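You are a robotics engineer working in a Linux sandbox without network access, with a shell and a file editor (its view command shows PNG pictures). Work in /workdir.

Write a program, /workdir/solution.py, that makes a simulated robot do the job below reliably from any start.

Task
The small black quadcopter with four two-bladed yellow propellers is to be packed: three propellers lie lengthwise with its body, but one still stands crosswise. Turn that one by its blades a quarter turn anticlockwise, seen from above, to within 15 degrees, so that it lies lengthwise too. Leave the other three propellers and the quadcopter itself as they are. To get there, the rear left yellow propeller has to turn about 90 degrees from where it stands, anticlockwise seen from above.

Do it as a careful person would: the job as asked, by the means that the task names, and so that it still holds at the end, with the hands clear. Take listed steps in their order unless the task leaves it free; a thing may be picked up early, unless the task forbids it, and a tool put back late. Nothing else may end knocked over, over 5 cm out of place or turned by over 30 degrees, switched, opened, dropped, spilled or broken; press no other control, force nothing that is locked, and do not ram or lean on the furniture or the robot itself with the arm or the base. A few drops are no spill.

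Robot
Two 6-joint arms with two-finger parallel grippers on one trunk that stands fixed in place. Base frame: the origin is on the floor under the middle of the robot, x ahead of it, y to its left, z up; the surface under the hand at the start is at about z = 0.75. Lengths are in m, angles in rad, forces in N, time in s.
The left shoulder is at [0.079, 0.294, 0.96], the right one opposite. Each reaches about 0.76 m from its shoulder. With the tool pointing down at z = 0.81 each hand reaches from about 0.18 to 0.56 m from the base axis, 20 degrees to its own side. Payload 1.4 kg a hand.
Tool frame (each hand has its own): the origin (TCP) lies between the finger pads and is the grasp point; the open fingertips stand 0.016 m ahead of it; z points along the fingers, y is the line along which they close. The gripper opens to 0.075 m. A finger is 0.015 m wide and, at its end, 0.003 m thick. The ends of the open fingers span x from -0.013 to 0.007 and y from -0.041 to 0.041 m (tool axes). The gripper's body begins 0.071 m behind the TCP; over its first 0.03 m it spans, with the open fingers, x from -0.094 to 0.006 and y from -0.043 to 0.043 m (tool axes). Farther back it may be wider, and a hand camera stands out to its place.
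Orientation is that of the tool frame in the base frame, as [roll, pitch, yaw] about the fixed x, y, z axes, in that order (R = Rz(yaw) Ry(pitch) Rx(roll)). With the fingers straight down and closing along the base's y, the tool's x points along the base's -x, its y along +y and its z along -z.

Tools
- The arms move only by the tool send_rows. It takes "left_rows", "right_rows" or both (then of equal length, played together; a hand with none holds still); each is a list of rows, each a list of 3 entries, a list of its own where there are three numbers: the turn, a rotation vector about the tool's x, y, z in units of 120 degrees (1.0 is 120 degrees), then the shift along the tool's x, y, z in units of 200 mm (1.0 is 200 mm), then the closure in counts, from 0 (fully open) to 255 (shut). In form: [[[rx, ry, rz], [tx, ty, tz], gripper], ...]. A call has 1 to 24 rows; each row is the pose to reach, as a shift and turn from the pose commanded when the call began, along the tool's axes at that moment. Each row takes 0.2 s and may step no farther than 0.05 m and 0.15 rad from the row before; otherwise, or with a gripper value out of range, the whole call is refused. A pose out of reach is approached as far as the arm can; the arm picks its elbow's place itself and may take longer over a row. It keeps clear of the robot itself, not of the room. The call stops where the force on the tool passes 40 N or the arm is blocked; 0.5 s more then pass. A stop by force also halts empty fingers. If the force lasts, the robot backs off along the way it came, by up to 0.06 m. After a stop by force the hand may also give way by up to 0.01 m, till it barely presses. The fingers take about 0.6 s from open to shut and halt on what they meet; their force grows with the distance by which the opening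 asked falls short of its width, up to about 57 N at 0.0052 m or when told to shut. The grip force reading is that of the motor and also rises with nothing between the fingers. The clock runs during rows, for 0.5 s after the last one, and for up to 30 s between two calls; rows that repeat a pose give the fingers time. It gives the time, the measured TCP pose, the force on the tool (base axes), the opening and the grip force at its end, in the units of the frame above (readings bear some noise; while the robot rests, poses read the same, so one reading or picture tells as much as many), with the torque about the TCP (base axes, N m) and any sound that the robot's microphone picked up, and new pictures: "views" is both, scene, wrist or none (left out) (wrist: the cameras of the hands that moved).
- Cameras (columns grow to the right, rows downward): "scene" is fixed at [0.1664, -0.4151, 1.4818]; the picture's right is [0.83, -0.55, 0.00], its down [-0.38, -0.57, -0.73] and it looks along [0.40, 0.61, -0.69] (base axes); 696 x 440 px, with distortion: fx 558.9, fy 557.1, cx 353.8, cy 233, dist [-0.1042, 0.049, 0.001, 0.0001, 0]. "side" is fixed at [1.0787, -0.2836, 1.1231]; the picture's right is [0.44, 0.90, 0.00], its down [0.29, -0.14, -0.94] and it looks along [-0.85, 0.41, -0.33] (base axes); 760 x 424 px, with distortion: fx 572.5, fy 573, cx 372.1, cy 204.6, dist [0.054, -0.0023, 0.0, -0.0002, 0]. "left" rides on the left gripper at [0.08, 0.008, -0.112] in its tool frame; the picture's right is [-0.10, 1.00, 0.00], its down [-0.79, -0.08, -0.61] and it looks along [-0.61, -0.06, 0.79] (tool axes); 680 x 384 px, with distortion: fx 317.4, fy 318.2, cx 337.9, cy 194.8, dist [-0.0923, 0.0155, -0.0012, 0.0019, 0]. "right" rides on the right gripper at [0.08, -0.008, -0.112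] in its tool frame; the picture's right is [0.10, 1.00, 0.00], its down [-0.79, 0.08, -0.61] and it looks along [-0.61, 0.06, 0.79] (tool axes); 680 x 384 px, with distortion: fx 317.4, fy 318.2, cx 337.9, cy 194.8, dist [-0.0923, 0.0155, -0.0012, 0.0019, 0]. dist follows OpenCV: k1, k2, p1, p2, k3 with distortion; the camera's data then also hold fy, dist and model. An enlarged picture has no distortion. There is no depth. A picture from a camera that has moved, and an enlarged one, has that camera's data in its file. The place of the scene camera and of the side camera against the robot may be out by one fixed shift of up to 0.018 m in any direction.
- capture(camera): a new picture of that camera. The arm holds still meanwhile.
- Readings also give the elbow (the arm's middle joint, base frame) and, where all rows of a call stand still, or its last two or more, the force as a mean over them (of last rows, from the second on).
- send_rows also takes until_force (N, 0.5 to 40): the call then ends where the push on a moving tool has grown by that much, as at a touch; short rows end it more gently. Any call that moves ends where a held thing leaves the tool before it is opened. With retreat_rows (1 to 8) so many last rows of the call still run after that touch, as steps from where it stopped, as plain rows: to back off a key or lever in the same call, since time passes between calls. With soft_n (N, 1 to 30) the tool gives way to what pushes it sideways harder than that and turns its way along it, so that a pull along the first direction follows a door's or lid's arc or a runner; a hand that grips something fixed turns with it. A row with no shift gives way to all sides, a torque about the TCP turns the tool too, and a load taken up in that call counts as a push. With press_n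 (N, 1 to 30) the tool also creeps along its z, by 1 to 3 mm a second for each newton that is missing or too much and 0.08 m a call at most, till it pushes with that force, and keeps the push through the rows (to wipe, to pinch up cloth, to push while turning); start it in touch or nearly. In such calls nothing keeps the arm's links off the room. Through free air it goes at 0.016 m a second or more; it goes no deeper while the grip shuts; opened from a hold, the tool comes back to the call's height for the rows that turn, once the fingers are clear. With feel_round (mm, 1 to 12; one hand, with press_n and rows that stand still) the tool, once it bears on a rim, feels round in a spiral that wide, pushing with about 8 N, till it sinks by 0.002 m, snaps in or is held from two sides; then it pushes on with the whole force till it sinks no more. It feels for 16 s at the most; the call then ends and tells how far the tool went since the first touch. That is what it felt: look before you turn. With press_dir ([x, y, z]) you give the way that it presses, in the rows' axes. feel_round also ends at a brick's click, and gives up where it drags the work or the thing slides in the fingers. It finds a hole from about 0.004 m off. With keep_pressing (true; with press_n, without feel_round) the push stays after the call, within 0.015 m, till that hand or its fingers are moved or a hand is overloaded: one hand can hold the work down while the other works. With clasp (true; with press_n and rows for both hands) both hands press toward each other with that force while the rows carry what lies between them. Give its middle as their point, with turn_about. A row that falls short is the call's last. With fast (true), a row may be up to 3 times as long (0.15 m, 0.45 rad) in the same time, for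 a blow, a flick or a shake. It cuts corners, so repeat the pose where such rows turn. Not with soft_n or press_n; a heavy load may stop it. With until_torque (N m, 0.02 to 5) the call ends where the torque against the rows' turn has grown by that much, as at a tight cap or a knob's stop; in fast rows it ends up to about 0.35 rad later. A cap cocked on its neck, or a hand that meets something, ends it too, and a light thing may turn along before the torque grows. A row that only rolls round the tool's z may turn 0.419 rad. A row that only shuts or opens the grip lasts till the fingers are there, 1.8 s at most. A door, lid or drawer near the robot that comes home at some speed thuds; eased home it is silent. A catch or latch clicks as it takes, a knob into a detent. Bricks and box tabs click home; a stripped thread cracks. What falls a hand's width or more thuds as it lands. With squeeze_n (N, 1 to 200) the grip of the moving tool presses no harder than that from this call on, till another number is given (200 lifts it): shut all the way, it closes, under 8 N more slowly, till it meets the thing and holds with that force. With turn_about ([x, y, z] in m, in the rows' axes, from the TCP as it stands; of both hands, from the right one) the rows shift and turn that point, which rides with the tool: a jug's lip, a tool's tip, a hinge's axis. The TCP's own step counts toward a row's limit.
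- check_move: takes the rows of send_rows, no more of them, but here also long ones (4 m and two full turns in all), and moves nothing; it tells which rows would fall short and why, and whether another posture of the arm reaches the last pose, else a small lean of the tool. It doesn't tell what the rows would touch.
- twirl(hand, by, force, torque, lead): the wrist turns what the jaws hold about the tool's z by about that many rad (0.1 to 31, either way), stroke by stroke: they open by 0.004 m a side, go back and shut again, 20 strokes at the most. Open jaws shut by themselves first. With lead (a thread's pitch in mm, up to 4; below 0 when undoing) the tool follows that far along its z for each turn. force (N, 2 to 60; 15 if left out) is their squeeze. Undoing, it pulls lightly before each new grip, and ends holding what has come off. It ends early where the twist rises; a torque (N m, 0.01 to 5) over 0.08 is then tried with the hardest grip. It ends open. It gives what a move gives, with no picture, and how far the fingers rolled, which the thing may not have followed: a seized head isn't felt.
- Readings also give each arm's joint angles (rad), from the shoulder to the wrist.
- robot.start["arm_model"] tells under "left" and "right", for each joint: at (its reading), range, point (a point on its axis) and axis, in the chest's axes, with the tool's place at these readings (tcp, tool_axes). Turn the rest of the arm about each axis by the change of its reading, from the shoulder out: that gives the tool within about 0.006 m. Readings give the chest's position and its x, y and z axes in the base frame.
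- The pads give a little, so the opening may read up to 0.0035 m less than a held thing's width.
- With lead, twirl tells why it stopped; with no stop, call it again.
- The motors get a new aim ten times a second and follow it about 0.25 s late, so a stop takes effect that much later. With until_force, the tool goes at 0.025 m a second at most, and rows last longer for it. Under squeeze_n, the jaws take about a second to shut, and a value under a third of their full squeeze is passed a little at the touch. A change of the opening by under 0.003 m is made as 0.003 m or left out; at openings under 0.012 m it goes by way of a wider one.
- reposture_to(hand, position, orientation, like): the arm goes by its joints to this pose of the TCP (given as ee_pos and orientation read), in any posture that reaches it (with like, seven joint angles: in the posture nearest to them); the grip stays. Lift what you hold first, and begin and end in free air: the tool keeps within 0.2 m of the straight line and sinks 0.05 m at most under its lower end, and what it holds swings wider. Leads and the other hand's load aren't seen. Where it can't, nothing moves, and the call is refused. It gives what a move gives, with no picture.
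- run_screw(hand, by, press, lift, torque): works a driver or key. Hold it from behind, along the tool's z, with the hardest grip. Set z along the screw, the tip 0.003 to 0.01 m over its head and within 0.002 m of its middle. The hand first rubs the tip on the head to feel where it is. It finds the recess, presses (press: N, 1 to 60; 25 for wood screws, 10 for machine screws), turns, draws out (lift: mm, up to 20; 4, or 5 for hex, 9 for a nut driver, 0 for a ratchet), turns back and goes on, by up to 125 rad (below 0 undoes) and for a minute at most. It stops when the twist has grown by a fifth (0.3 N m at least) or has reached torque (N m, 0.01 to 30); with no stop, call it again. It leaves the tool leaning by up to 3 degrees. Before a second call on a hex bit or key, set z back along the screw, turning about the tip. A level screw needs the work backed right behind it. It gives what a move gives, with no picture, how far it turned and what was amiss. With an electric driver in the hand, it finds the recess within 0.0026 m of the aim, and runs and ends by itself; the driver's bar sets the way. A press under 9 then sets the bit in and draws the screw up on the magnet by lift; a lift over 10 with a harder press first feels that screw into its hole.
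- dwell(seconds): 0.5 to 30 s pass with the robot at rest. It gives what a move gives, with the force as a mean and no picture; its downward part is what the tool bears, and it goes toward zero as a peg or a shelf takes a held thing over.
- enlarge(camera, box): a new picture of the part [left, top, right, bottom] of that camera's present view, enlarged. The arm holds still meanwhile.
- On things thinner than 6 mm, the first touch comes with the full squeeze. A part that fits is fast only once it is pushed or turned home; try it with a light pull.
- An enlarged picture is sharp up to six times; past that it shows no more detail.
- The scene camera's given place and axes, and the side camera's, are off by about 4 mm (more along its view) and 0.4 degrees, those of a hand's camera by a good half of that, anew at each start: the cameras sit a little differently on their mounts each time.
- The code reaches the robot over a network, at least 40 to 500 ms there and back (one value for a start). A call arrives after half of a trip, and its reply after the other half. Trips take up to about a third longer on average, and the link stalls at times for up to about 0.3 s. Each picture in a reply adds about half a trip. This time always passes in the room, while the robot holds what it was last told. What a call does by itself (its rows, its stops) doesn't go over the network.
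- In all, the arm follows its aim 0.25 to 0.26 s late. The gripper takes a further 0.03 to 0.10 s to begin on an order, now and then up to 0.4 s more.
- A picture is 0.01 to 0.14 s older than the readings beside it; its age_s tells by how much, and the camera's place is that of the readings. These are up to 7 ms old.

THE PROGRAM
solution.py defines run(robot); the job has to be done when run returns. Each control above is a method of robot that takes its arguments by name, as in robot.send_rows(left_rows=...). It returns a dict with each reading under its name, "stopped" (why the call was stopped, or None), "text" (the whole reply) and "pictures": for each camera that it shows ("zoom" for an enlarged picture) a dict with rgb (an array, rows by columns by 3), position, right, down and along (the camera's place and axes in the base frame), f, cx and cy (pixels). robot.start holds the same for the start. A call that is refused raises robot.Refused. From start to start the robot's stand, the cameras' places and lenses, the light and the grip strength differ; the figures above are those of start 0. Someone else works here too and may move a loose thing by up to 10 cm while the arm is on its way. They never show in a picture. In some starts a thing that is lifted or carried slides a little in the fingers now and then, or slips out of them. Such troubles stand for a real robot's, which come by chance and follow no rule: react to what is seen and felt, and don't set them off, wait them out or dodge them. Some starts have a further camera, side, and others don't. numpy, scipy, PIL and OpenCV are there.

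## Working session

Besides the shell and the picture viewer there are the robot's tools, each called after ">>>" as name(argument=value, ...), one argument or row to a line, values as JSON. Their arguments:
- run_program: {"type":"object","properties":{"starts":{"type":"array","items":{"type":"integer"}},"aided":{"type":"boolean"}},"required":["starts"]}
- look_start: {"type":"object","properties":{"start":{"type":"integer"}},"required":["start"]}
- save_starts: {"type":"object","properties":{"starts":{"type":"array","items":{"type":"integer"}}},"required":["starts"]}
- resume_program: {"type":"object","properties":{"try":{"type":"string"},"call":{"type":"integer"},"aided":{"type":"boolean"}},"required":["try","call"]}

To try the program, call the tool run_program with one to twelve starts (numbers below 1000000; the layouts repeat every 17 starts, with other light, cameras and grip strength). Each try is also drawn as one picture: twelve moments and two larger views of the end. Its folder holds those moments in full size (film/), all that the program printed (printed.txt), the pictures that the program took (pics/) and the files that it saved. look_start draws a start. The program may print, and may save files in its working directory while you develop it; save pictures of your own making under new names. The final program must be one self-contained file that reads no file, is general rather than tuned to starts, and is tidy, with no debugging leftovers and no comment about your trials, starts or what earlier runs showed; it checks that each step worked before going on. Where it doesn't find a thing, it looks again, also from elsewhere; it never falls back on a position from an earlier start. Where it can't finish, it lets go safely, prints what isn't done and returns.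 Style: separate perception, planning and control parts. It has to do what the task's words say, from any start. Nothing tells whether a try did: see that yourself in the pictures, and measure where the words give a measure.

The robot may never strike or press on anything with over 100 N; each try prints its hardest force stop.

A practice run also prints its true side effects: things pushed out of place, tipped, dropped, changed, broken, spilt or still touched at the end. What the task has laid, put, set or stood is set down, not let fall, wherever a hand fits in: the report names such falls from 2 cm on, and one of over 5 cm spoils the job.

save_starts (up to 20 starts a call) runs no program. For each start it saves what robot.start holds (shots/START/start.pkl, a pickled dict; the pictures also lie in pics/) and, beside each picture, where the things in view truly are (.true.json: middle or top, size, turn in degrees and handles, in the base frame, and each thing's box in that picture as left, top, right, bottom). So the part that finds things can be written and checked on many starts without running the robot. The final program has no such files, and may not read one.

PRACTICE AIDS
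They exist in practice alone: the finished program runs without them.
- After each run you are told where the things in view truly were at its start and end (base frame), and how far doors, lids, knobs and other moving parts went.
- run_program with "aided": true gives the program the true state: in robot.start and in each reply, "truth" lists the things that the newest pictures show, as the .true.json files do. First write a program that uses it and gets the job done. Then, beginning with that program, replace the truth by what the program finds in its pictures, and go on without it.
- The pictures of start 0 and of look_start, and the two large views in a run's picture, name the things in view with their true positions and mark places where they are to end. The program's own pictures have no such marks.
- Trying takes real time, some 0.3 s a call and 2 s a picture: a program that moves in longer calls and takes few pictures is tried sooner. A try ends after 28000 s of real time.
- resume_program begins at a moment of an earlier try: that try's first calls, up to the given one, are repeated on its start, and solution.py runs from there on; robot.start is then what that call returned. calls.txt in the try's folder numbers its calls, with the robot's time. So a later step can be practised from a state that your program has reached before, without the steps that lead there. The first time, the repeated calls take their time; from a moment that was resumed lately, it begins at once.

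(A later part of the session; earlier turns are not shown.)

```bash
cd /workdir; ls; ls dev; cat dev/build.sh; cat dev/p0_head.py dev/p1_hand.py
```

```text
dev
pics
runs
shots
solution.py
start0
ba.py
ba2.py
build.sh
dbg.py
exp5.py
explore1.py
explore2.py
explore3.py
fingerfit.py
fit0.py
kin.py
model.pkl
mont.py
p0_head.py
p1_hand.py
p2_percep.py
p3_search.py
p4_plan.py
p5_control.py
p9_debug.py
show.py
zooms.py
cd /workdir/dev; cat p0_head.py p1_hand.py p2_percep.py p3_search.py p4_plan.py p5_control.py "$@" > ../solution.py; python -c "import ast;ast.parse(open('/workdir/solution.py').read())"
"""Turn the quadcopter's crosswise propeller a quarter turn anticlockwise.

The shut fingertips sweep the outer blade round its motor in short strokes.  The arm's readings are
too coarse for that, so after every stroke a shape model of the quadcopter is fitted to the hand
camera's picture; this gives the fingertip's true place and the propeller's angle.

Frames: poses are 4x4 matrices.  The quadcopter's frame lies on the table midway between the four
motors, x to its nose, y to its left, z up.  Propeller angles count anticlockwise from that x.
"""
from dataclasses import dataclass
from itertools import product

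import cv2
import numpy as np
from scipy.ndimage import distance_transform_edt
from scipy.spatial.transform import Rotation

MM = 1e-3
DEG = np.pi / 180
TABLE_Z = 0.75


class Trouble(Exception):
    """A step did not work out."""


# ----------------------------------------------------------------------------------- geometry

def pose(rotation, position):
    matrix = np.eye(4)
    matrix[:3, :3], matrix[:3, 3] = rotation, position
    return matrix


def inverse(matrix):
    return pose(matrix[:3, :3].T, -matrix[:3, :3].T @ matrix[:3, 3])


def apply(matrix, points):
    return np.asarray(points) @ matrix[:3, :3].T + matrix[:3, 3]


def turn(vector):
    return cv2.Rodrigues(np.asarray(vector, float))[0]


def turn_z(angle):
    return turn([0, 0, angle])


def turn_vector(rotation):
    return Rotation.from_matrix(rotation).as_rotvec()


def turn_about(point, vector):
    return pose(turn(vector), point - turn(vector) @ point)


def angle_between(first, second):
    return np.arccos(np.clip((np.sum(first * second) - 1) / 2, -1, 1))


def shifted(matrix, shift):
    return pose(matrix[:3, :3], matrix[:3, 3] + shift)


def heading(matrix):
    return np.arctan2(matrix[1, 0], matrix[0, 0])


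def wrap(angle, period=2 * np.pi):
    return (angle + period / 2) % period - period / 2


def rod(start, end, radius, sides=16):
    axis = np.subtract(end, start) / np.linalg.norm(np.subtract(end, start))
    u = np.cross(axis, [0, 1, 0])
    u /= np.linalg.norm(u)
    angles = np.arange(sides)[:, None] * 2 * np.pi / sides
    ring = radius * (np.cos(angles) * u + np.sin(angles) * np.cross(axis, u))
    return np.vstack([ring + start, ring + end])


def box(xs, ys, zs):
    return np.array([[x, y, z] for x in xs for y in ys for z in zs], float)


def cloud(parts, spacing=5 * MM):
    """Points that fill convex parts: along all lines between their corners."""
    points = np.vstack([np.linspace(a, b, 2 + int(np.linalg.norm(b - a) / spacing))
                        for part in parts for k, a in enumerate(part) for b in part[:k]])
    thinned = points[np.unique(np.round(points / spacing), axis=0, return_index=True)[1]]
    return np.vstack([thinned, *parts])


def beam(start, end, half_width, zs):
    along = np.subtract(end, start)
    across = np.array([-along[1], along[0]]) * half_width / np.hypot(*along)
    return np.array([[*(p + s * across), z] for p in (start, end) for s in (-1, 1) for z in zs])


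# ------------------------------------------------- shapes (corners of convex parts, given in mm)

HUBS = MM * np.array([[-48.2, 68.5, 0], [-59.5, -70.2, 0], [47.1, -68.2, 0], [60.5, 69.8, 0]])
REAR_LEFT = 0
PITCH_SENSE = (1, -1, 1, -1)
BLADE = MM * np.array([
    [10, 4.9, 22.7], [16, 5.8, 23.3], [24, 5.6, 23.1], [33, 4.9, 22.6], [42, 4.2, 22.0],
    [48, 3.4, 21.8], [50.8, 2.6, 21.7], [50.8, -1.1, 20.5], [48, -2.7, 20.7], [42, -4.9, 20.0],
    [33, -7.0, 19.1], [24, -7.9, 18.3], [16, -7.6, 17.9], [10, -5.9, 18.1]])


def frame_parts():
    """The quadcopter's black parts."""
    arm_roots = [(-19.9, 15.1), (-24.1, -12.7), (23.4, -10.2), (22.1, 10.1)]
    toes = [(-5.2, 8.6), (-5.1, -8.9), (3.2, -8.9), (4.8, 7.8)]
    parts = []
    for hub, root, toe in zip(HUBS[:, :2] / MM, arm_roots, toes):
        parts.append(rod([*hub, 11.4], [*hub, 17.6], 10.1))
        parts.append(beam(root, hub, 3.6, (0.6, 9.8)))
        parts.append(np.vstack([rod([*hub, 5.3], [*hub, 8.9], 8.7),
                                rod([*(hub + toe), 5.3], [*(hub + toe), 8.9], 5.1, 8)]))
    body = box((-61.1, 56.8), (-12.6, 12.0), (1.3, 28.0))
    strap = np.array([[x - 5.5 * np.cos(a), 15.6 * np.cos(a) - 3.8, 26.2 + 26.7 * np.sin(a)]
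                      for x in (-7.3, 11.1) for a in np.linspace(0, np.pi, 9)])
    plug = rod([-54.5, 2, 49.5], [-61, 0, 56.5], 3.8, 8)
    lead = rod([-46, 5, 28], [-54.5, 2, 49.5], 2.5, 8)
    mast = rod([-65.4, -2.5, 24.6], [-89.7, -0.1, 47.7], 1.8, 8)
    antenna = rod([-89.7, -0.1, 47.7], [-97.4, 1.7, 55.9], 6.6)
    return [MM * part for part in parts + [body, strap, plug, lead, mast, antenna]]


def blade_parts(angles):
    """The eight blades, two for each propeller in the order of HUBS."""
    return [(BLADE * [1, sense, 1]) @ turn_z(angle + half).T + hub
            for hub, sense, angle in zip(HUBS, PITCH_SENSE, angles) for half in (0, np.pi)]


FRAME = frame_parts()


FINGER_SECTIONS = MM * np.array([  # z, x from, x to, thickness of one finger; tool frame
    [15.6, -6, 6.7, 2.4], [-14, -22, 6.7, 7.6], [-40, -50, 6.7, 18.8], [-62, -92, 6.7, 25]])
FINGERTIP = MM * np.array([0, 0, 15.6])


def hand_parts(opening):
    """The fingers, and last their carriage, in the tool frame."""
    parts = []
    for side in (-1, 1):
        cuts = [box((x0, x1), (side * opening / 2, side * (opening / 2 + thick)), (z,))
                for z, x0, x1, thick in FINGER_SECTIONS]
        parts += [np.vstack(pair) for pair in zip(cuts, cuts[1:])]
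    return parts + [MM * box((-94, 6), (-44, 44), (-100, -69))]
```

```bash
cd /workdir; cat dev/p2_percep.py dev/p3_search.py
```

```text
# --------------------------------------------------------------------------------- perception

def tool_reading(reply, name):
    return pose(Rotation.from_euler("xyz", reply[name + "_orientation"]).as_matrix(), reply[name + "_ee_pos"])


class Picture:
    """An undistorted picture with maps of how dark and how blade-coloured each pixel is."""

    def __init__(self, shot, tool=None, opening=0.0):
        rgb = shot["rgb"]
        self.focal, self.centre = shot["f"], np.array([shot["cx"], shot["cy"]])
        self.height, self.width = rgb.shape[:2]
        if shot.get("dist") is not None:
            lens, ideal = (np.array([[self.focal, 0, shot["cx"]], [0, fy, shot["cy"]], [0, 0, 1]])
                           for fy in (shot.get("fy", self.focal), self.focal))
            maps = cv2.initUndistortRectifyMap(lens, np.array(shot["dist"], float), None, ideal,
                                               (self.width, self.height), cv2.CV_32FC1)
            rgb = cv2.remap(rgb, *maps, cv2.INTER_LINEAR, borderMode=cv2.BORDER_REPLICATE)
        self.rgb = rgb
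        axes = np.array([shot["right"], shot["down"], shot["along"]]).T
        self.camera = pose(Rotation.from_matrix(axes).as_matrix(), shot["position"])
        colour = cv2.GaussianBlur(rgb.astype(np.float32), (0, 0), 0.7) + 8
        light = (colour[..., 0] + colour[..., 1]) / 2
        self.dark = 1 - light / float(np.percentile(light, 85))
        self.green = 4 * np.log(colour[..., 1] / colour[..., 0])
        self.hidden = np.zeros(rgb.shape[:2], np.uint8)
        if tool is not None:
            for part in hand_parts(opening):
                self.hidden |= self.fill(self.project(apply(inverse(self.camera) @ tool, part)))
            self.hidden = cv2.dilate(self.hidden, np.ones((17, 17), np.uint8))

    def project(self, points):
        """Pixels of points that are given in the camera's frame."""
        return points[..., :2] / np.maximum(points[..., 2:], 0.01) * self.focal + self.centre

    def fill(self, pixels):
        mask = np.zeros((self.height, self.width), np.uint8)
        hull = cv2.convexHull(np.clip(pixels, -4000, 4000).astype(np.float32))
        return cv2.fillConvexPoly(mask, np.round(hull * 16).astype(np.int32), 1, shift=4)

    def lookup(self, layer, pixels):
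        """A layer's values at the pixels, and whether the camera has a free view there."""
        x, y = np.moveaxis(np.round(pixels).astype(int), -1, 0)
        inside = (x >= 3) & (x < self.width - 3) & (y >= 3) & (y < self.height - 3)
        x, y = np.clip(x, 0, self.width - 1), np.clip(y, 0, self.height - 1)
        return layer[y, x], inside & (self.hidden[y, x] == 0)

    def edges(self, layer, pixels, normals, reach):
        """Offsets along the normals to where the layer falls most, and how clear each edge is."""
        steps = np.arange(-reach - 2, reach + 2.1, 0.5)
        grid = (pixels[:, None] + normals[:, None] * steps[None, :, None]).astype(np.float32)
        profile = cv2.remap(layer, grid[..., 0], grid[..., 1], cv2.INTER_LINEAR,
                            borderMode=cv2.BORDER_REPLICATE)
        fall, steps = profile[:, :-4] - profile[:, 4:], steps[2:-2]
        best = np.clip((fall * np.exp(-0.5 * (steps / reach) ** 2)).argmax(1), 1, len(steps) - 2)
        before, peak, after = (fall[np.arange(len(best)), best + k] for k in (-1, 0, 1))
        nudge = 0.5 * (before - after) / np.minimum(before - 2 * peak + after, -1e-6)
        return steps[best] + 0.5 * np.clip(nudge, -1, 1), np.clip((peak - 0.06) / 0.15, 0, 1)

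    def normal_gradient(self, points, normals):
        """How far each pixel moves along its normal when its point moves in the camera's frame."""
        depth = points[:, 2:]
        inward = -(normals * points[:, :2]).sum(1, keepdims=True) / depth
        return np.hstack([normals, inward]) * self.focal / depth


@dataclass
class Sighting:
    """The quadcopter as one picture shows it."""
    place: np.ndarray           # its pose in the base frame, by that camera's reading
    angles: np.ndarray          # of the four propellers
    frame_match: float = 0.0    # share of the black outline in view that lies on an edge
    blade_match: tuple = (0.0,) * 4
    blade_seen: tuple = (0,) * 4     # outline points of each propeller that lie on an edge
    frame_seen: int = 0


def outline(picture, to_camera, angles, spacing=4):
    """Points on the model's outline against the table: 3D points, pixel normals, part numbers."""
    parts = blade_parts(angles) + FRAME
    corners = [picture.project(apply(to_camera, part)) for part in parts]
    cover = np.zeros((picture.height, picture.width), np.int32)
    for number, pixels in enumerate(corners):
        cover[picture.fill(pixels) > 0] |= 1 << number
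    found = []
    for number, (part, pixels) in enumerate(zip(parts, corners)):
        first = cv2.convexHull(pixels.astype(np.float32), returnPoints=False)[:, 0]
        second = np.roll(first, -1)
        side = pixels[second] - pixels[first]
        length = np.linalg.norm(side, axis=1) + 1e-9
        run = np.r_[0, np.cumsum(length)]
        at = np.arange(spacing / 2, min(run[-1], 3000), spacing)
        k = np.searchsorted(run, at) - 1
        share = ((at - run[k]) / length[k])[:, None]
        points = part[first[k]] * (1 - share) + part[second[k]] * share
        normals = side[k, ::-1] * [1, -1] / length[k, None]
        keep = np.ones(len(at), bool)
        for offset in (-2, 2, 4):
            others, free = picture.lookup(cover, pixels[first[k]] + side[k] * share + offset * normals)
            others = others & ~(1 << number)
            if offset < 0 and number >= 8:
                others &= 0xFF
            keep &= free & (others == 0)
        found.append((points[keep], normals[keep], np.full(keep.sum(), number)))
    return [np.concatenate(column) for column in zip(*found)]


def outline_errors(picture, to_camera, angles, reach):
    """The outline with each point's offset to the edge found for it, and that edge's weight."""
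    points, normals, numbers = outline(picture, to_camera, angles)
    pixels = picture.project(apply(to_camera, points))
    offsets, weights = np.zeros((2, len(points)))
    for layer, chosen in ((picture.green, numbers < 8), (picture.dark, numbers >= 8)):
        if chosen.any():
            offsets[chosen], weights[chosen] = picture.edges(layer, pixels[chosen], normals[chosen], reach)
    return points, normals, numbers, offsets, weights


def fit_quadcopter(picture, guess, turn_spread, shift_spread, reaches):
    """Fit pose and propeller angles to the picture's edges, within the spreads of the guess."""
    start = inverse(picture.camera) @ guess.place
    to_camera, angles = start, np.array(guess.angles, float)
    stiffness = np.diag(1 / np.repeat([turn_spread, shift_spread, 10 * DEG], (3, 3, 4)) ** 2)
    for reach in reaches:
        points, normals, numbers, offsets, weights = outline_errors(picture, to_camera, angles, reach)
        gradient = picture.normal_gradient(apply(to_camera, points), normals) @ to_camera[:3, :3]
        spin = [np.cross(points - hub, gradient)[:, 2] * (numbers // 2 == k) for k, hub in enumerate(HUBS)]
        jacobian = np.column_stack([np.cross(points, gradient), gradient, *spin])
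        scale = max(1.0, reach / 3)
        weighted = jacobian.T * weights / (1 + (offsets / scale) ** 2) / (2 * scale) ** 2
        drift = inverse(start) @ to_camera
        strayed = np.r_[turn_vector(drift[:3, :3]), drift[:3, 3], np.zeros(4)]
        step = np.linalg.solve(weighted @ jacobian + stiffness, weighted @ offsets - stiffness @ strayed)
        to_camera = to_camera @ pose(turn(step[:3]), step[3:6])
        angles += step[6:]
    _, _, numbers, offsets, weights = outline_errors(picture, to_camera, angles, 4)
    good = weights * (np.abs(offsets) < 2)
    groups = [numbers // 2 == k for k in range(4)] + [numbers >= 8]
    seen = [int(good[group].sum()) for group in groups]
    match = [count / max(group.sum(), 1) for count, group in zip(seen, groups)]
    return Sighting(picture.camera @ to_camera, angles, match[4], tuple(match[:4]), tuple(seen[:4]), seen[4])


def blade_probes(hub, angle):
    """Points on a propeller's blades, and points on the table beside them."""
    radii = (-42, -32, -21, 21, 32, 42)
    on = MM * np.array([[r, 0, 20] for r in radii])
    beside = MM * np.array([[r, side, 20] for r in radii for side in (-14, 14)])
    return [points @ turn_z(angle).T + hub for points in (on, beside)]


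def frame_probes():
    """Points on the black frame, and points on the table round it."""
    on = [MM * np.array([x, 0, 20]) for x in range(-50, 51, 20)] + [MM * np.array([-93, 1, 50])] * 2
    beside = [MM * np.array([x, y, 10]) for x, y in ((0, 52), (0, -52), (90, 0), (85, 25), (85, -25))]
    for hub in HUBS:
        outward = hub / np.linalg.norm(hub)
        on += [hub * share + [0, 0, 10 * MM] for share in (0.55, 0.75, 1, 1)]
        beside += [hub + turn_z(angle * DEG) @ outward * 26 * MM + [0, 0, 10 * MM]
                   for angle in (-130, -60, 0, 60, 130)]
    return np.array(on), np.array(beside)


def plan_view(picture, kind, xs, ys, z):
    """A map of the level z that is high on narrow "frame" or "blade" coloured things."""
    grid = np.stack(np.broadcast_arrays(xs[:, None], ys, z), -1)
    pixels = picture.project(apply(inverse(picture.camera), grid))
    (dark, free), (green, _) = (picture.lookup(layer, pixels) for layer in (picture.dark, picture.green))
    layer, cells = (dark, 21) if kind == "frame" else (green, 9)
    rise = cv2.morphologyEx(layer, cv2.MORPH_TOPHAT, np.ones((cells, cells), np.uint8))
    level = np.clip((rise - 0.1) / 0.4, 0, 1) * free * (kind == "frame" or dark < 0.5)
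    return cv2.GaussianBlur(level, (0, 0), 0.8)


def likely_place(picture, angles, cell=4 * MM, margin=34):
    """The pose on the table at which the picture looks most like the quadcopter, and its score."""
    xs, ys = np.arange(0.1, 1.1, cell), np.arange(-0.75, 0.75, cell)
    groups = [("frame", 1, frame_probes())]
    groups += [("blade", 0.25, blade_probes(hub, angle)) for hub, angle in zip(HUBS, angles)]
    probes = [(kind, point, sign * share / len(points)) for kind, share, both in groups
              for sign, points in zip((1, -1), both) for point in points]
    points = np.array([point for _, point, _ in probes])
    rows, columns = len(xs) - 2 * margin, len(ys) - 2 * margin
    best, best_yaw, best_z = np.zeros((3, rows, columns), np.float32)
    for z in TABLE_Z + np.array([-0.03, 0, 0.03]):
        maps = {(kind, height): plan_view(picture, kind, xs, ys, z + height)
                for kind, height in {(kind, point[2]) for kind, point, _ in probes}}
        for yaw in np.arange(0, 360, 5) * DEG:
            score = np.zeros((rows, columns), np.float32)
            cells = margin + np.round(points @ turn_z(yaw).T / cell).astype(int)
            for (kind, point, weight), (i, j, _) in zip(probes, cells):
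                score = cv2.scaleAdd(maps[kind, point[2]][i:i + rows, j:j + columns], weight, score)
            better = score > best
            best[better], best_yaw[better], best_z[better] = score[better], yaw, z
    i, j = np.unravel_index(best.argmax(), best.shape)
    return pose(turn_z(best_yaw[i, j]), [xs[i + margin], ys[j + margin], best_z[i, j]]), best[i, j]


def search(pictures, angles):
    """A rough sighting from whichever picture shows the quadcopter best, or None."""
    place, score = max((likely_place(picture, angles) for picture in pictures), key=lambda hit: hit[1])
    return Sighting(place, np.array(angles)) if score > 0.8 else None


def scan_angle(picture, place, number, near):
    """The angle, within a quarter turn of `near`, at which a propeller's blades show best."""
    to_camera = inverse(picture.camera) @ place
    candidates = near + np.arange(-90, 90, 2) * DEG
    scores = []
    for angle in candidates:
        on, beside = (picture.project(apply(to_camera, points))
                      for points in blade_probes(HUBS[number], angle))
        (green, free), (dark, _) = (picture.lookup(layer, on) for layer in (picture.green, picture.dark))
        wood = picture.lookup(picture.green, beside)[0].reshape(-1, 2).min(1)
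        scores.append((np.clip(green - wood, 0, 0.6) * free * (dark < 0.5)).sum())
    return candidates[np.argmax(cv2.GaussianBlur(np.array(scores), (1, 0), 1.5))]


def measure(picture, guess, turn_spread, shift_spread):
    """Refine a sighting in a close picture; None unless it shows the rear left propeller clearly."""
    guess = fit_quadcopter(picture, guess, turn_spread, shift_spread, (24, 20, 16, 12, 9))
    guess.angles[REAR_LEFT] = scan_angle(picture, guess.place, REAR_LEFT, guess.angles[REAR_LEFT])
    sighting = fit_quadcopter(picture, guess, turn_spread, shift_spread, (12, 9, 6, 4, 3, 3))
    clear = sighting.blade_seen[REAR_LEFT] >= 15 and sighting.blade_match[REAR_LEFT] > 0.55
    return sighting if clear and sighting.frame_match > 0.25 else None
```

```bash
cd /workdir; cat dev/p4_plan.py dev/p5_control.py dev/p9_debug.py
```

```text
# ----------------------------------------------------------------------------------- planning

PUSH_RADIUS = 38 * MM       # of the fingertips' arc round the motor
PUSH_HEIGHT = 13.5 * MM     # of the fingertips: between the table and the blade
HOVER = 50 * MM             # a lift at which the hand is clear of the quadcopter
LEAD = 20 * DEG             # the blade runs about this far ahead of the fingertips
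RUN_UP = 30 * DEG           # the fingertips come down this far behind the blade
ELBOW = 2                   # the joint whose angle tells how bent the arm is; stretched, it is unsteady


class Hand:
    """One arm's kinematics, and the bulk and field of view of its shut hand."""

    def __init__(self, start, name):
        model = start["arm_model"][name]
        chest = pose(np.array(start["chest axes"]).T, start["chest position"])
        self.name = name
        self.used = np.linalg.norm(model["axis"], axis=1) > 0.5
        self.home, self.limits, points, axes = (np.array(model[key])[self.used]
                                                for key in ("at", "range", "point", "axis"))
        self.points = apply(chest, points)
        self.axes = axes @ chest[:3, :3].T / np.linalg.norm(axes, axis=1, keepdims=True)
        self.tool = chest @ pose(Rotation.from_matrix(np.transpose(model["tool_axes"])).as_matrix(),
                                 model["tcp"])
        self.skew = np.eye(3)       # turns the tool's axes as read into its true ones
        x, y, _ = self.tool[:3, 3] - self.points[0]
        self.rest = self.home.copy()
        self.rest[0] -= np.arctan2(y, x) * self.axes[0, 2]
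        self.view = Picture(start["pictures"][name], tool_reading(start, name))
        self.camera = inverse(tool_reading(start, name)) @ self.view.camera
        lens = self.camera[:3, 3]
        wrist = rod([-0.044, 0, -0.08], [-0.044, 0, -0.2], 0.032, 8)
        housing = rod(lens, lens - 0.025 * self.camera[:3, 2], 0.022, 8)
        stalk = rod(lens - [0, 0, 0.013], [-0.02, 0, lens[2] - 0.013], 0.005, 4)
        self.bulk = cloud(hand_parts(0.0) + [wrist, housing, stalk], 7 * MM)

    def as_read(self, tool):
        return pose(self.skew.T @ tool[:3, :3], tool[:3, 3])

    def forward(self, joints):
        """The tool's pose as read, and the Jacobian, at these joint angles."""
        link, axes, points = np.eye(4), [], []
        for axis, point, change in zip(self.axes, self.points, joints - self.home):
            axes.append(link[:3, :3] @ axis)
            points.append(apply(link, point))
            link = link @ turn_about(point, axis * change)
        tool = link @ self.tool
        return tool, np.hstack([np.cross(axes, tool[:3, 3] - points), axes]).T

    def solve(self, target, seed, bend):
        """Joint angles for a pose as read, with the elbow bent by `bend` at least, or None."""
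        low, high = (self.limits + [0.03, -0.03]).T
        low[ELBOW] = bend
        joints = seed
        for _ in range(20):
            tool, jacobian = self.forward(joints)
            error = np.r_[target[:3, 3] - tool[:3, 3], turn_vector(target[:3, :3] @ tool[:3, :3].T)]
            if np.linalg.norm(error) < 5e-5:
                return joints
            step = np.linalg.solve(jacobian.T @ jacobian + 1e-6 * np.eye(6), jacobian.T @ error)
            joints = np.clip(joints + step / max(1, 2 * np.abs(step).max()), low, high)
        return None

    def reaches(self, tool, bend):
        """Whether the elbow stays that bent at the pose, both truly and as read."""
        return all(self.solve(target, self.home, bend) is not None for target in (tool, self.as_read(tool)))

    def attitude(self, spot, swing, tilt, roll):
        """Fingers leaning outward by tilt, swung from the arm's line to the spot, and rolled."""
        x, y, _ = spot - self.points[0]
        return turn_z(np.arctan2(y, x) + swing) @ turn([0, np.pi - tilt, 0]) @ turn_z(roll)

    def sees(self, tool, points):
        """The share of the points that the camera has in free view, and how steeply it sees them."""
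        camera = tool @ self.camera
        _, free = self.view.lookup(self.view.hidden, self.view.project(apply(inverse(camera), points)))
        ray = camera[:3, 3] - points.mean(0)
        return free.mean(), ray[2] / np.linalg.norm(ray)


@dataclass
class Sweep:
    """The fingertips' arc round the motor.  A bearing is an angle on it, counted like the blade's."""
    hand: Hand
    rotation: np.ndarray    # of the tool
    half: float             # 0 or pi: which of the two blades is pushed
    sense: float            # 1 for anticlockwise, -1 for clockwise

    def tool(self, place, bearing, lift=0.0):
        spot = HUBS[REAR_LEFT] + turn_z(bearing + self.half) @ [PUSH_RADIUS, 0, PUSH_HEIGHT + lift]
        return pose(self.rotation, apply(place, spot) - self.rotation @ FINGERTIP)

    def whereabouts(self, place, tool, near):
        """The fingertips' bearing, radius and lift with the tool at this pose."""
        x, y, z = apply(inverse(place) @ tool, FINGERTIP) - HUBS[REAR_LEFT]
        return near + wrap(np.arctan2(y, x) - self.half - near), np.hypot(x, y), z - PUSH_HEIGHT


class Obstacles:
    """Distances to all of the quadcopter but the blades that are to be turned, in its frame."""
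    CORNER, CELL, SHAPE = np.array([-0.2, -0.2, 0.0]), 2.5 * MM, (160, 160, 40)

    def __init__(self, angles):
        blades = [part for k, part in enumerate(blade_parts(angles)) if k // 2 != REAR_LEFT]
        caps = [rod(hub + [0, 0, 17 * MM], hub + [0, 0, 25 * MM], 7 * MM, 8) for hub in HUBS]
        empty = np.ones(self.SHAPE, bool)
        empty[self.cells(cloud(FRAME + blades + caps, self.CELL))] = False
        self.distances = distance_transform_edt(empty) * self.CELL

    def cells(self, points):
        cells = np.round((points - self.CORNER) / self.CELL).astype(int)
        return tuple(np.clip(cells, 0, np.subtract(self.SHAPE, 1)).T)

    def clearance(self, points):
        return self.distances[self.cells(points)].min()


def plan_sweep(hands, sighting, goal, bend=0.7, like=None):
    """The reachable sweep with the most room and the best view (near `like`, if given), or None."""
    place, angle = sighting.place, sighting.angles[REAR_LEFT]
    sense = np.sign(goal - angle)
    bearings = np.linspace(angle - sense * RUN_UP, goal - sense * LEAD, 5)
    obstacles, hub = Obstacles(sighting.angles), apply(place, HUBS[REAR_LEFT])
    watched = [apply(place, blade_probes(HUBS[REAR_LEFT], bearing + sense * LEAD)[0]) for bearing in bearings]
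    options = []
    for hand, half, swing, tilt, roll in product(hands, (0, np.pi), (0, -15, 15, -35, 35), range(20, 65, 2),
                                                 (-104, -97, -90, -70, 70, 90, 97, 104)):
        sweep = Sweep(hand, hand.attitude(hub, swing * DEG, tilt * DEG, roll * DEG), half, sense)
        if like and (half != like.half or angle_between(sweep.rotation, like.rotation) > 20 * DEG):
            continue
        tools = [sweep.tool(place, bearing) for bearing in bearings]
        bulks = [apply(inverse(place) @ tool, hand.bulk) for tool in tools]
        above_table = bulks[0][hand.bulk[:, 2] < -0.03, 2].min() - 5 * MM
        room = min(above_table, *map(obstacles.clearance, bulks))
        if room > 4 * MM:
            shares, steepness = np.transpose([hand.sees(*view) for view in zip(tools, watched)])
            merit = min(room / (12 * MM), 1) + shares.mean() / 2 + steepness.min() - (tilt + abs(swing)) / 100
            if shares.min() > 0.15 and steepness.min() > 0.4:
                options.append((merit, sweep, tools))
    for _, sweep, tools in sorted(options, key=lambda option: -option[0]):
        raised = [shifted(tool, [0, 0, HOVER]) for tool in (tools[0], tools[-1])]
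        if all(sweep.hand.reaches(tool, bend) for tool in tools + raised):
            return sweep
    return None


def plan_look(hand, sighting, like, distance):
    """A tool pose, turned much like `like`, from which the camera sees most of the quadcopter."""
    middle = sighting.place[:3, 3]
    if like is None:
        side = np.cross(middle - hand.points[0], sighting.place[:3, :3] @ HUBS[REAR_LEFT])[2]
        like = hand.attitude(middle, 0, 45 * DEG, -np.copysign(100 * DEG, side))
    points = apply(sighting.place, np.vstack(blade_parts(sighting.angles) + [frame_probes()[0]]))
    options = []
    for tilt, roll, right, down, scale in product(range(0, 71, 10), (-100, -50, 0, 50, 100),
                                                  np.arange(-0.6, 0.61, 0.15), (-0.35, -0.25, -0.15),
                                                  (1, 1.15, 1.3)):
        rotation = hand.attitude(middle, 0, tilt * DEG, roll * DEG)
        ray = np.array([right, down, 1]) / np.linalg.norm([right, down, 1])
        tool = pose(rotation, middle - rotation @ apply(hand.camera, ray * distance * scale))
        if apply(tool, hand.bulk)[:, 2].min() > TABLE_Z + 0.11:
            share, steepness = hand.sees(tool, points)
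            options.append((share + 0.5 * steepness - 0.3 * angle_between(rotation, like) - 0.2 * scale, tool))
    for _, tool in sorted(options, key=lambda option: -option[0]):
        if hand.reaches(tool, 1.0):
            return tool
    raise Trouble("the hand cannot bring its camera to the quadcopter")


# ------------------------------------------------------------------------------------ control

class Arm:
    """Moves one arm with its fingers shut, and makes up for the friction of its joints."""
    SLACK = 1e-3 * np.array([2.5, 9, 5, 5, 2.5, 1])     # how far a moving joint trails its aim
    SHUT = 255

    def __init__(self, robot, name):
        self.robot, self.name, self.hand = robot, name, Hand(robot.start, name)
        self.read(robot.start)
        self.aim, self.aim_joints, self.sag = self.tool, self.joints, np.zeros(6)

    def read(self, reply):
        self.tool = tool_reading(reply, self.name)
        self.joints = np.array(reply[self.name + "_joint angles"])[self.hand.used]

    def postures(self, tools, pace):
        """Joint angles, one for each row, that lead through the tool poses."""
        path = [self.joints]
        for tool in tools:
            goal = self.hand.solve(tool, path[-1])
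            if goal is None:
                raise Trouble("a pose is out of the arm's reach")
            poses = [self.hand.forward(joints)[0] for joints in np.linspace(path[-1], goal, 11)]
            steps = [inverse(a) @ b for a, b in zip(poses, poses[1:])]
            rows = 10 * max(max(np.linalg.norm(step[:3, 3]) / pace,
                                np.linalg.norm(turn_vector(step[:3, :3])) / 0.09) for step in steps)
            path += list(np.linspace(path[-1], goal, 2 + int(rows))[1:])
        return path[1:]

    def move(self, *tools, pace=25 * MM, look=False):
        """Go through the tool poses, `pace` a row; with look, return the hand camera's picture."""
        aims, joints, aim, last_way = [], self.joints, self.aim_joints, np.zeros(6)
        for posture in self.postures(tools, pace):
            way = np.sign(posture - joints) * (np.abs(posture - joints) > 1e-3)
            aim = np.where(way, posture + self.sag + way * self.SLACK, aim)
            joints = np.where(way, posture, joints)
            last_way = np.where(way, way, last_way)
            aims.append(aim)
        aims += [aim] * 2
        before = self.joints
        for k in range(0, len(aims), 24):
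            reply = self.send(aims[k:k + 24], look and k + 24 >= len(aims))
        lag = aim - self.joints
        sliding = (self.joints - before) * last_way > 3e-3
        self.sag = np.where(sliding, lag - last_way * self.SLACK,
                            np.clip(self.sag, lag - self.SLACK, lag + self.SLACK)).clip(-0.03, 0.03)
        if look:
            return Picture(reply["pictures"][self.name], self.tool)

    def send(self, aims, look):
        tools = [self.hand.forward(aim)[0] for aim in aims]
        steps = [inverse(self.aim) @ tool for tool in tools]
        rows = [[(turn_vector(step[:3, :3]) / (120 * DEG)).tolist(), (step[:3, 3] / 0.2).tolist(), self.SHUT]
                for step in steps]
        reply = self.robot.send_rows(**{self.name + "_rows": rows}, views="wrist" if look else "none")
        self.read(reply)
        if reply["stopped"] or np.linalg.norm(self.tool[:3, 3] - tools[-1][:3, 3]) > 0.04:
            self.aim, self.aim_joints, self.sag = self.tool, self.joints, np.zeros(6)
            raise Trouble(f"the {self.name} arm fell short ({reply['stopped']})")
        self.aim, self.aim_joints = tools[-1], aims[-1]
        return reply

    def rise(self):
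        """Lift the fingertips straight up, clear of the quadcopter."""
        gap = TABLE_Z + 0.11 - self.tool[2, 3]
        if gap > 0:
            self.move(shifted(self.tool, [0, 0, gap]), pace=10 * MM)

    def park(self):
        """Wait high up in front of the own shoulder, out of the other arm's way."""
        if np.linalg.norm(self.tool[:3, 3] - self.hand.rest[:3, 3]) > 0.04:
            self.rise()
            self.move(self.hand.rest)


# ------------------------------------------------------------------------------------ the job

STROKE = 20 * DEG
CLOSE_ENOUGH = 7 * DEG


class Job:
    def __init__(self, robot):
        self.robot = robot
        self.arms = {name: Arm(robot, name) for name in ("left", "right")}
        self.arm = self.arms["left"]
        self.sighting = None

    def take(self, name):
        """Work on with this arm, the other being out of the way."""
        for arm in self.arms.values():
            if arm.name != name:
                arm.park()
        self.arm = self.arms[name]

    def take_nearer(self, spot):
        self.take(min(self.arms, key=lambda name: np.linalg.norm(self.arms[name].hand.points[1] - spot)))

    def survey(self, angles):
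        """Look for the quadcopter anew: with the fixed cameras, then from above the table."""
        for x, y in ((0.6, 0.05), (0.6, -0.2), (0.55, 0.3), (0.4, 0.05), (0.45, -0.4)):
            guess = Sighting(pose(np.eye(3), [x, y, TABLE_Z]), angles)
            self.take_nearer(guess.place[:3, 3])
            pictures = [self.arm.move(plan_look(self.arm.hand, guess, None, 0.36), look=True)]
            pictures += [Picture(self.robot.capture(camera=name)["pictures"][name])
                         for name in self.robot.start["pictures"] if name not in self.arms]
            found = search(pictures, angles)
            if found:
                return found
        raise Trouble("the quadcopter is nowhere to be seen")

    def find(self):
        angles = np.array([90, 0, 0, 0]) * DEG
        start = self.robot.start
        pictures = [Picture(shot, tool_reading(start, name), start[name + "_opening"])
                    if name in self.arms else Picture(shot) for name, shot in start["pictures"].items()]
        self.sighting = search(pictures, angles) or self.survey(angles)
        sweep = plan_sweep([arm.hand for arm in self.arms.values()], self.sighting, np.pi)
        self.take(sweep.hand.name)

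    def inspect(self, like):
        """Measure the whole quadcopter from above, with the hand turned much like `like`."""
        for distance in (0.22, 0.22, 0.26, 0.2, 0.3):
            picture = self.arm.move(plan_look(self.arm.hand, self.sighting, like, distance), look=True)
            rough = search([picture], self.sighting.angles)
            fine = rough and measure(picture, rough, 4 * DEG, 20 * MM)
            self.sighting = fine or rough or self.survey(self.sighting.angles)
            if fine and sum(seen >= 12 for seen in fine.blade_seen) >= 3:
                return
        raise Trouble("the quadcopter could not be measured")

    def step(self, sweep, bearing, lift, pace, expected=None):
        """Bring the fingertips to a place on their arc and look; returns their true bearing."""
        picture = self.arm.move(sweep.tool(self.sighting.place, bearing, lift), pace=pace, look=True)
        guess = Sighting(self.sighting.place, self.sighting.angles.copy())
        if expected is not None:
            guess.angles[REAR_LEFT] = expected
        spreads = (1.5 * DEG, 8 * MM) if lift > 0.04 else (0.5 * DEG, 3 * MM)
        sighting = measure(picture, guess, *spreads)
        if sighting is None:
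            raise Trouble("the propeller is not where it was expected")
        self.sighting = sighting
        return sweep.whereabouts(sighting.place, self.arm.tool, bearing)

    def push(self, sweep, goal):
        """Come down behind the blade, push it round stroke by stroke, and back off."""
        sense = sweep.sense
        landing = self.sighting.angles[REAR_LEFT] - sense * RUN_UP
        for lift, pace in ((65, 20), (28, 10), (12, 5), (0, 4)):
            bearing, _, _ = self.step(sweep, landing, lift * MM, pace * MM)
        for _ in range(12):
            angle = self.sighting.angles[REAR_LEFT]
            rest = sense * (goal - angle)
            if rest < 2.5 * DEG:
                break
            if sense * (angle - bearing) < 0:
                raise Trouble("the blade does not follow the fingertips")
            bearing += sense * min(rest, STROKE)
            expected = sense * max(sense * angle, sense * bearing + LEAD)
            bearing, _, _ = self.step(sweep, bearing, 0, 3 * MM, expected)
        behind = bearing - sense * 14 * DEG
        self.arm.move(*(sweep.tool(self.sighting.place, behind, lift) for lift in (4 * MM, 65 * MM)),
                      pace=5 * MM)

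    def work(self):
        self.find()
        like = None
        self.inspect(like)
        first = self.sighting.angles.copy()
        quarter = first[REAR_LEFT] + 90 * DEG
        goal = quarter - wrap(quarter, np.pi) / 2
        for _ in range(6):
            sweep = plan_sweep([self.arm.hand], self.sighting, goal)
            try:
                self.push(sweep, goal)
            except Trouble as trouble:
                print("Starting over:", trouble)
                self.arm.rise()
            self.inspect(sweep.rotation)
            if abs(self.sighting.angles[REAR_LEFT] - goal) < CLOSE_ENOUGH:
                return self.sighting.angles - first
        raise Trouble("the propeller did not come to lie lengthwise")


def run(robot):
    job = Job(robot)
    try:
        turned = job.work()
        print(f"Done: the rear left propeller has turned by {turned[REAR_LEFT] / DEG:.0f} degrees.")
    except (Trouble, robot.Refused) as trouble:
        print("The rear left propeller is not known to lie lengthwise:", trouble)
    try:
        job.arm.park()
    except (Trouble, robot.Refused) as trouble:
        print("The hand could not be parked:", trouble)


import pickle
np.set_printoptions(precision=1,suppress=True,linewidth=200)
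LOG=[]
_measure=measure
def measure(picture,guess,*a):
    g=Sighting(guess.place.copy(),guess.angles.copy()); s=_measure(picture,guess,*a)
    LOG.append(dict(rgb=picture.rgb,camera=picture.camera,f=picture.focal,c=picture.centre,hidden=np.packbits(picture.hidden),guess=(g.place,g.angles),args=a,fit=None if s is None else dict(s.__dict__,angles=s.angles.copy())))
    if s is None: print('M none'); return s
    d=inverse(g.place)@s.place
    print('M hub',(apply(s.place,HUBS[0])*1000).round(),'d',(apply(d,HUBS[0])-HUBS[0])*1000,'rot',turn_vector(s.place[:3,:3]@turn_z(np.pi/4))/DEG,'ang',(s.angles/DEG).round(),'fm %.2f/%d bm %.2f/%d'%(s.frame_match,s.frame_seen,s.blade_match[0],s.blade_seen[0]))
    return s
_step=Job.step
def step(self,sweep,bearing,lift,*a):
    r=_step(self,sweep,bearing,lift,*a); LOG[-1]['tool']=self.arm.tool
    print('  S want %.0f %.0f got %.1f r %.1f z %.1f lead %.1f'%(bearing/DEG,lift/MM,r[0]/DEG,r[1]/MM,r[2]/MM,(self.sighting.angles[0]-r[0])/DEG),'sag',(self.arm.sag*1000).round())
    return r
Job.step=step
_ps=plan_sweep
def plan_sweep(*a):
    sw=_ps(*a); R=sw.rotation; z=R[:,2]; tilt=np.arccos(-z[2]); hd=np.arctan2(z[1],z[0]); roll=turn_vector((turn_z(hd)@turn([0,np.pi-tilt,0])).T@R)[2]
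    print('PLAN',sw.hand.name,np.degrees([hd,tilt,roll,sw.half]),sw.sense); return sw
_run=run
def run(robot):
    try: _run(robot)
    finally: pickle.dump(LOG,open('log.pkl','wb'))
```

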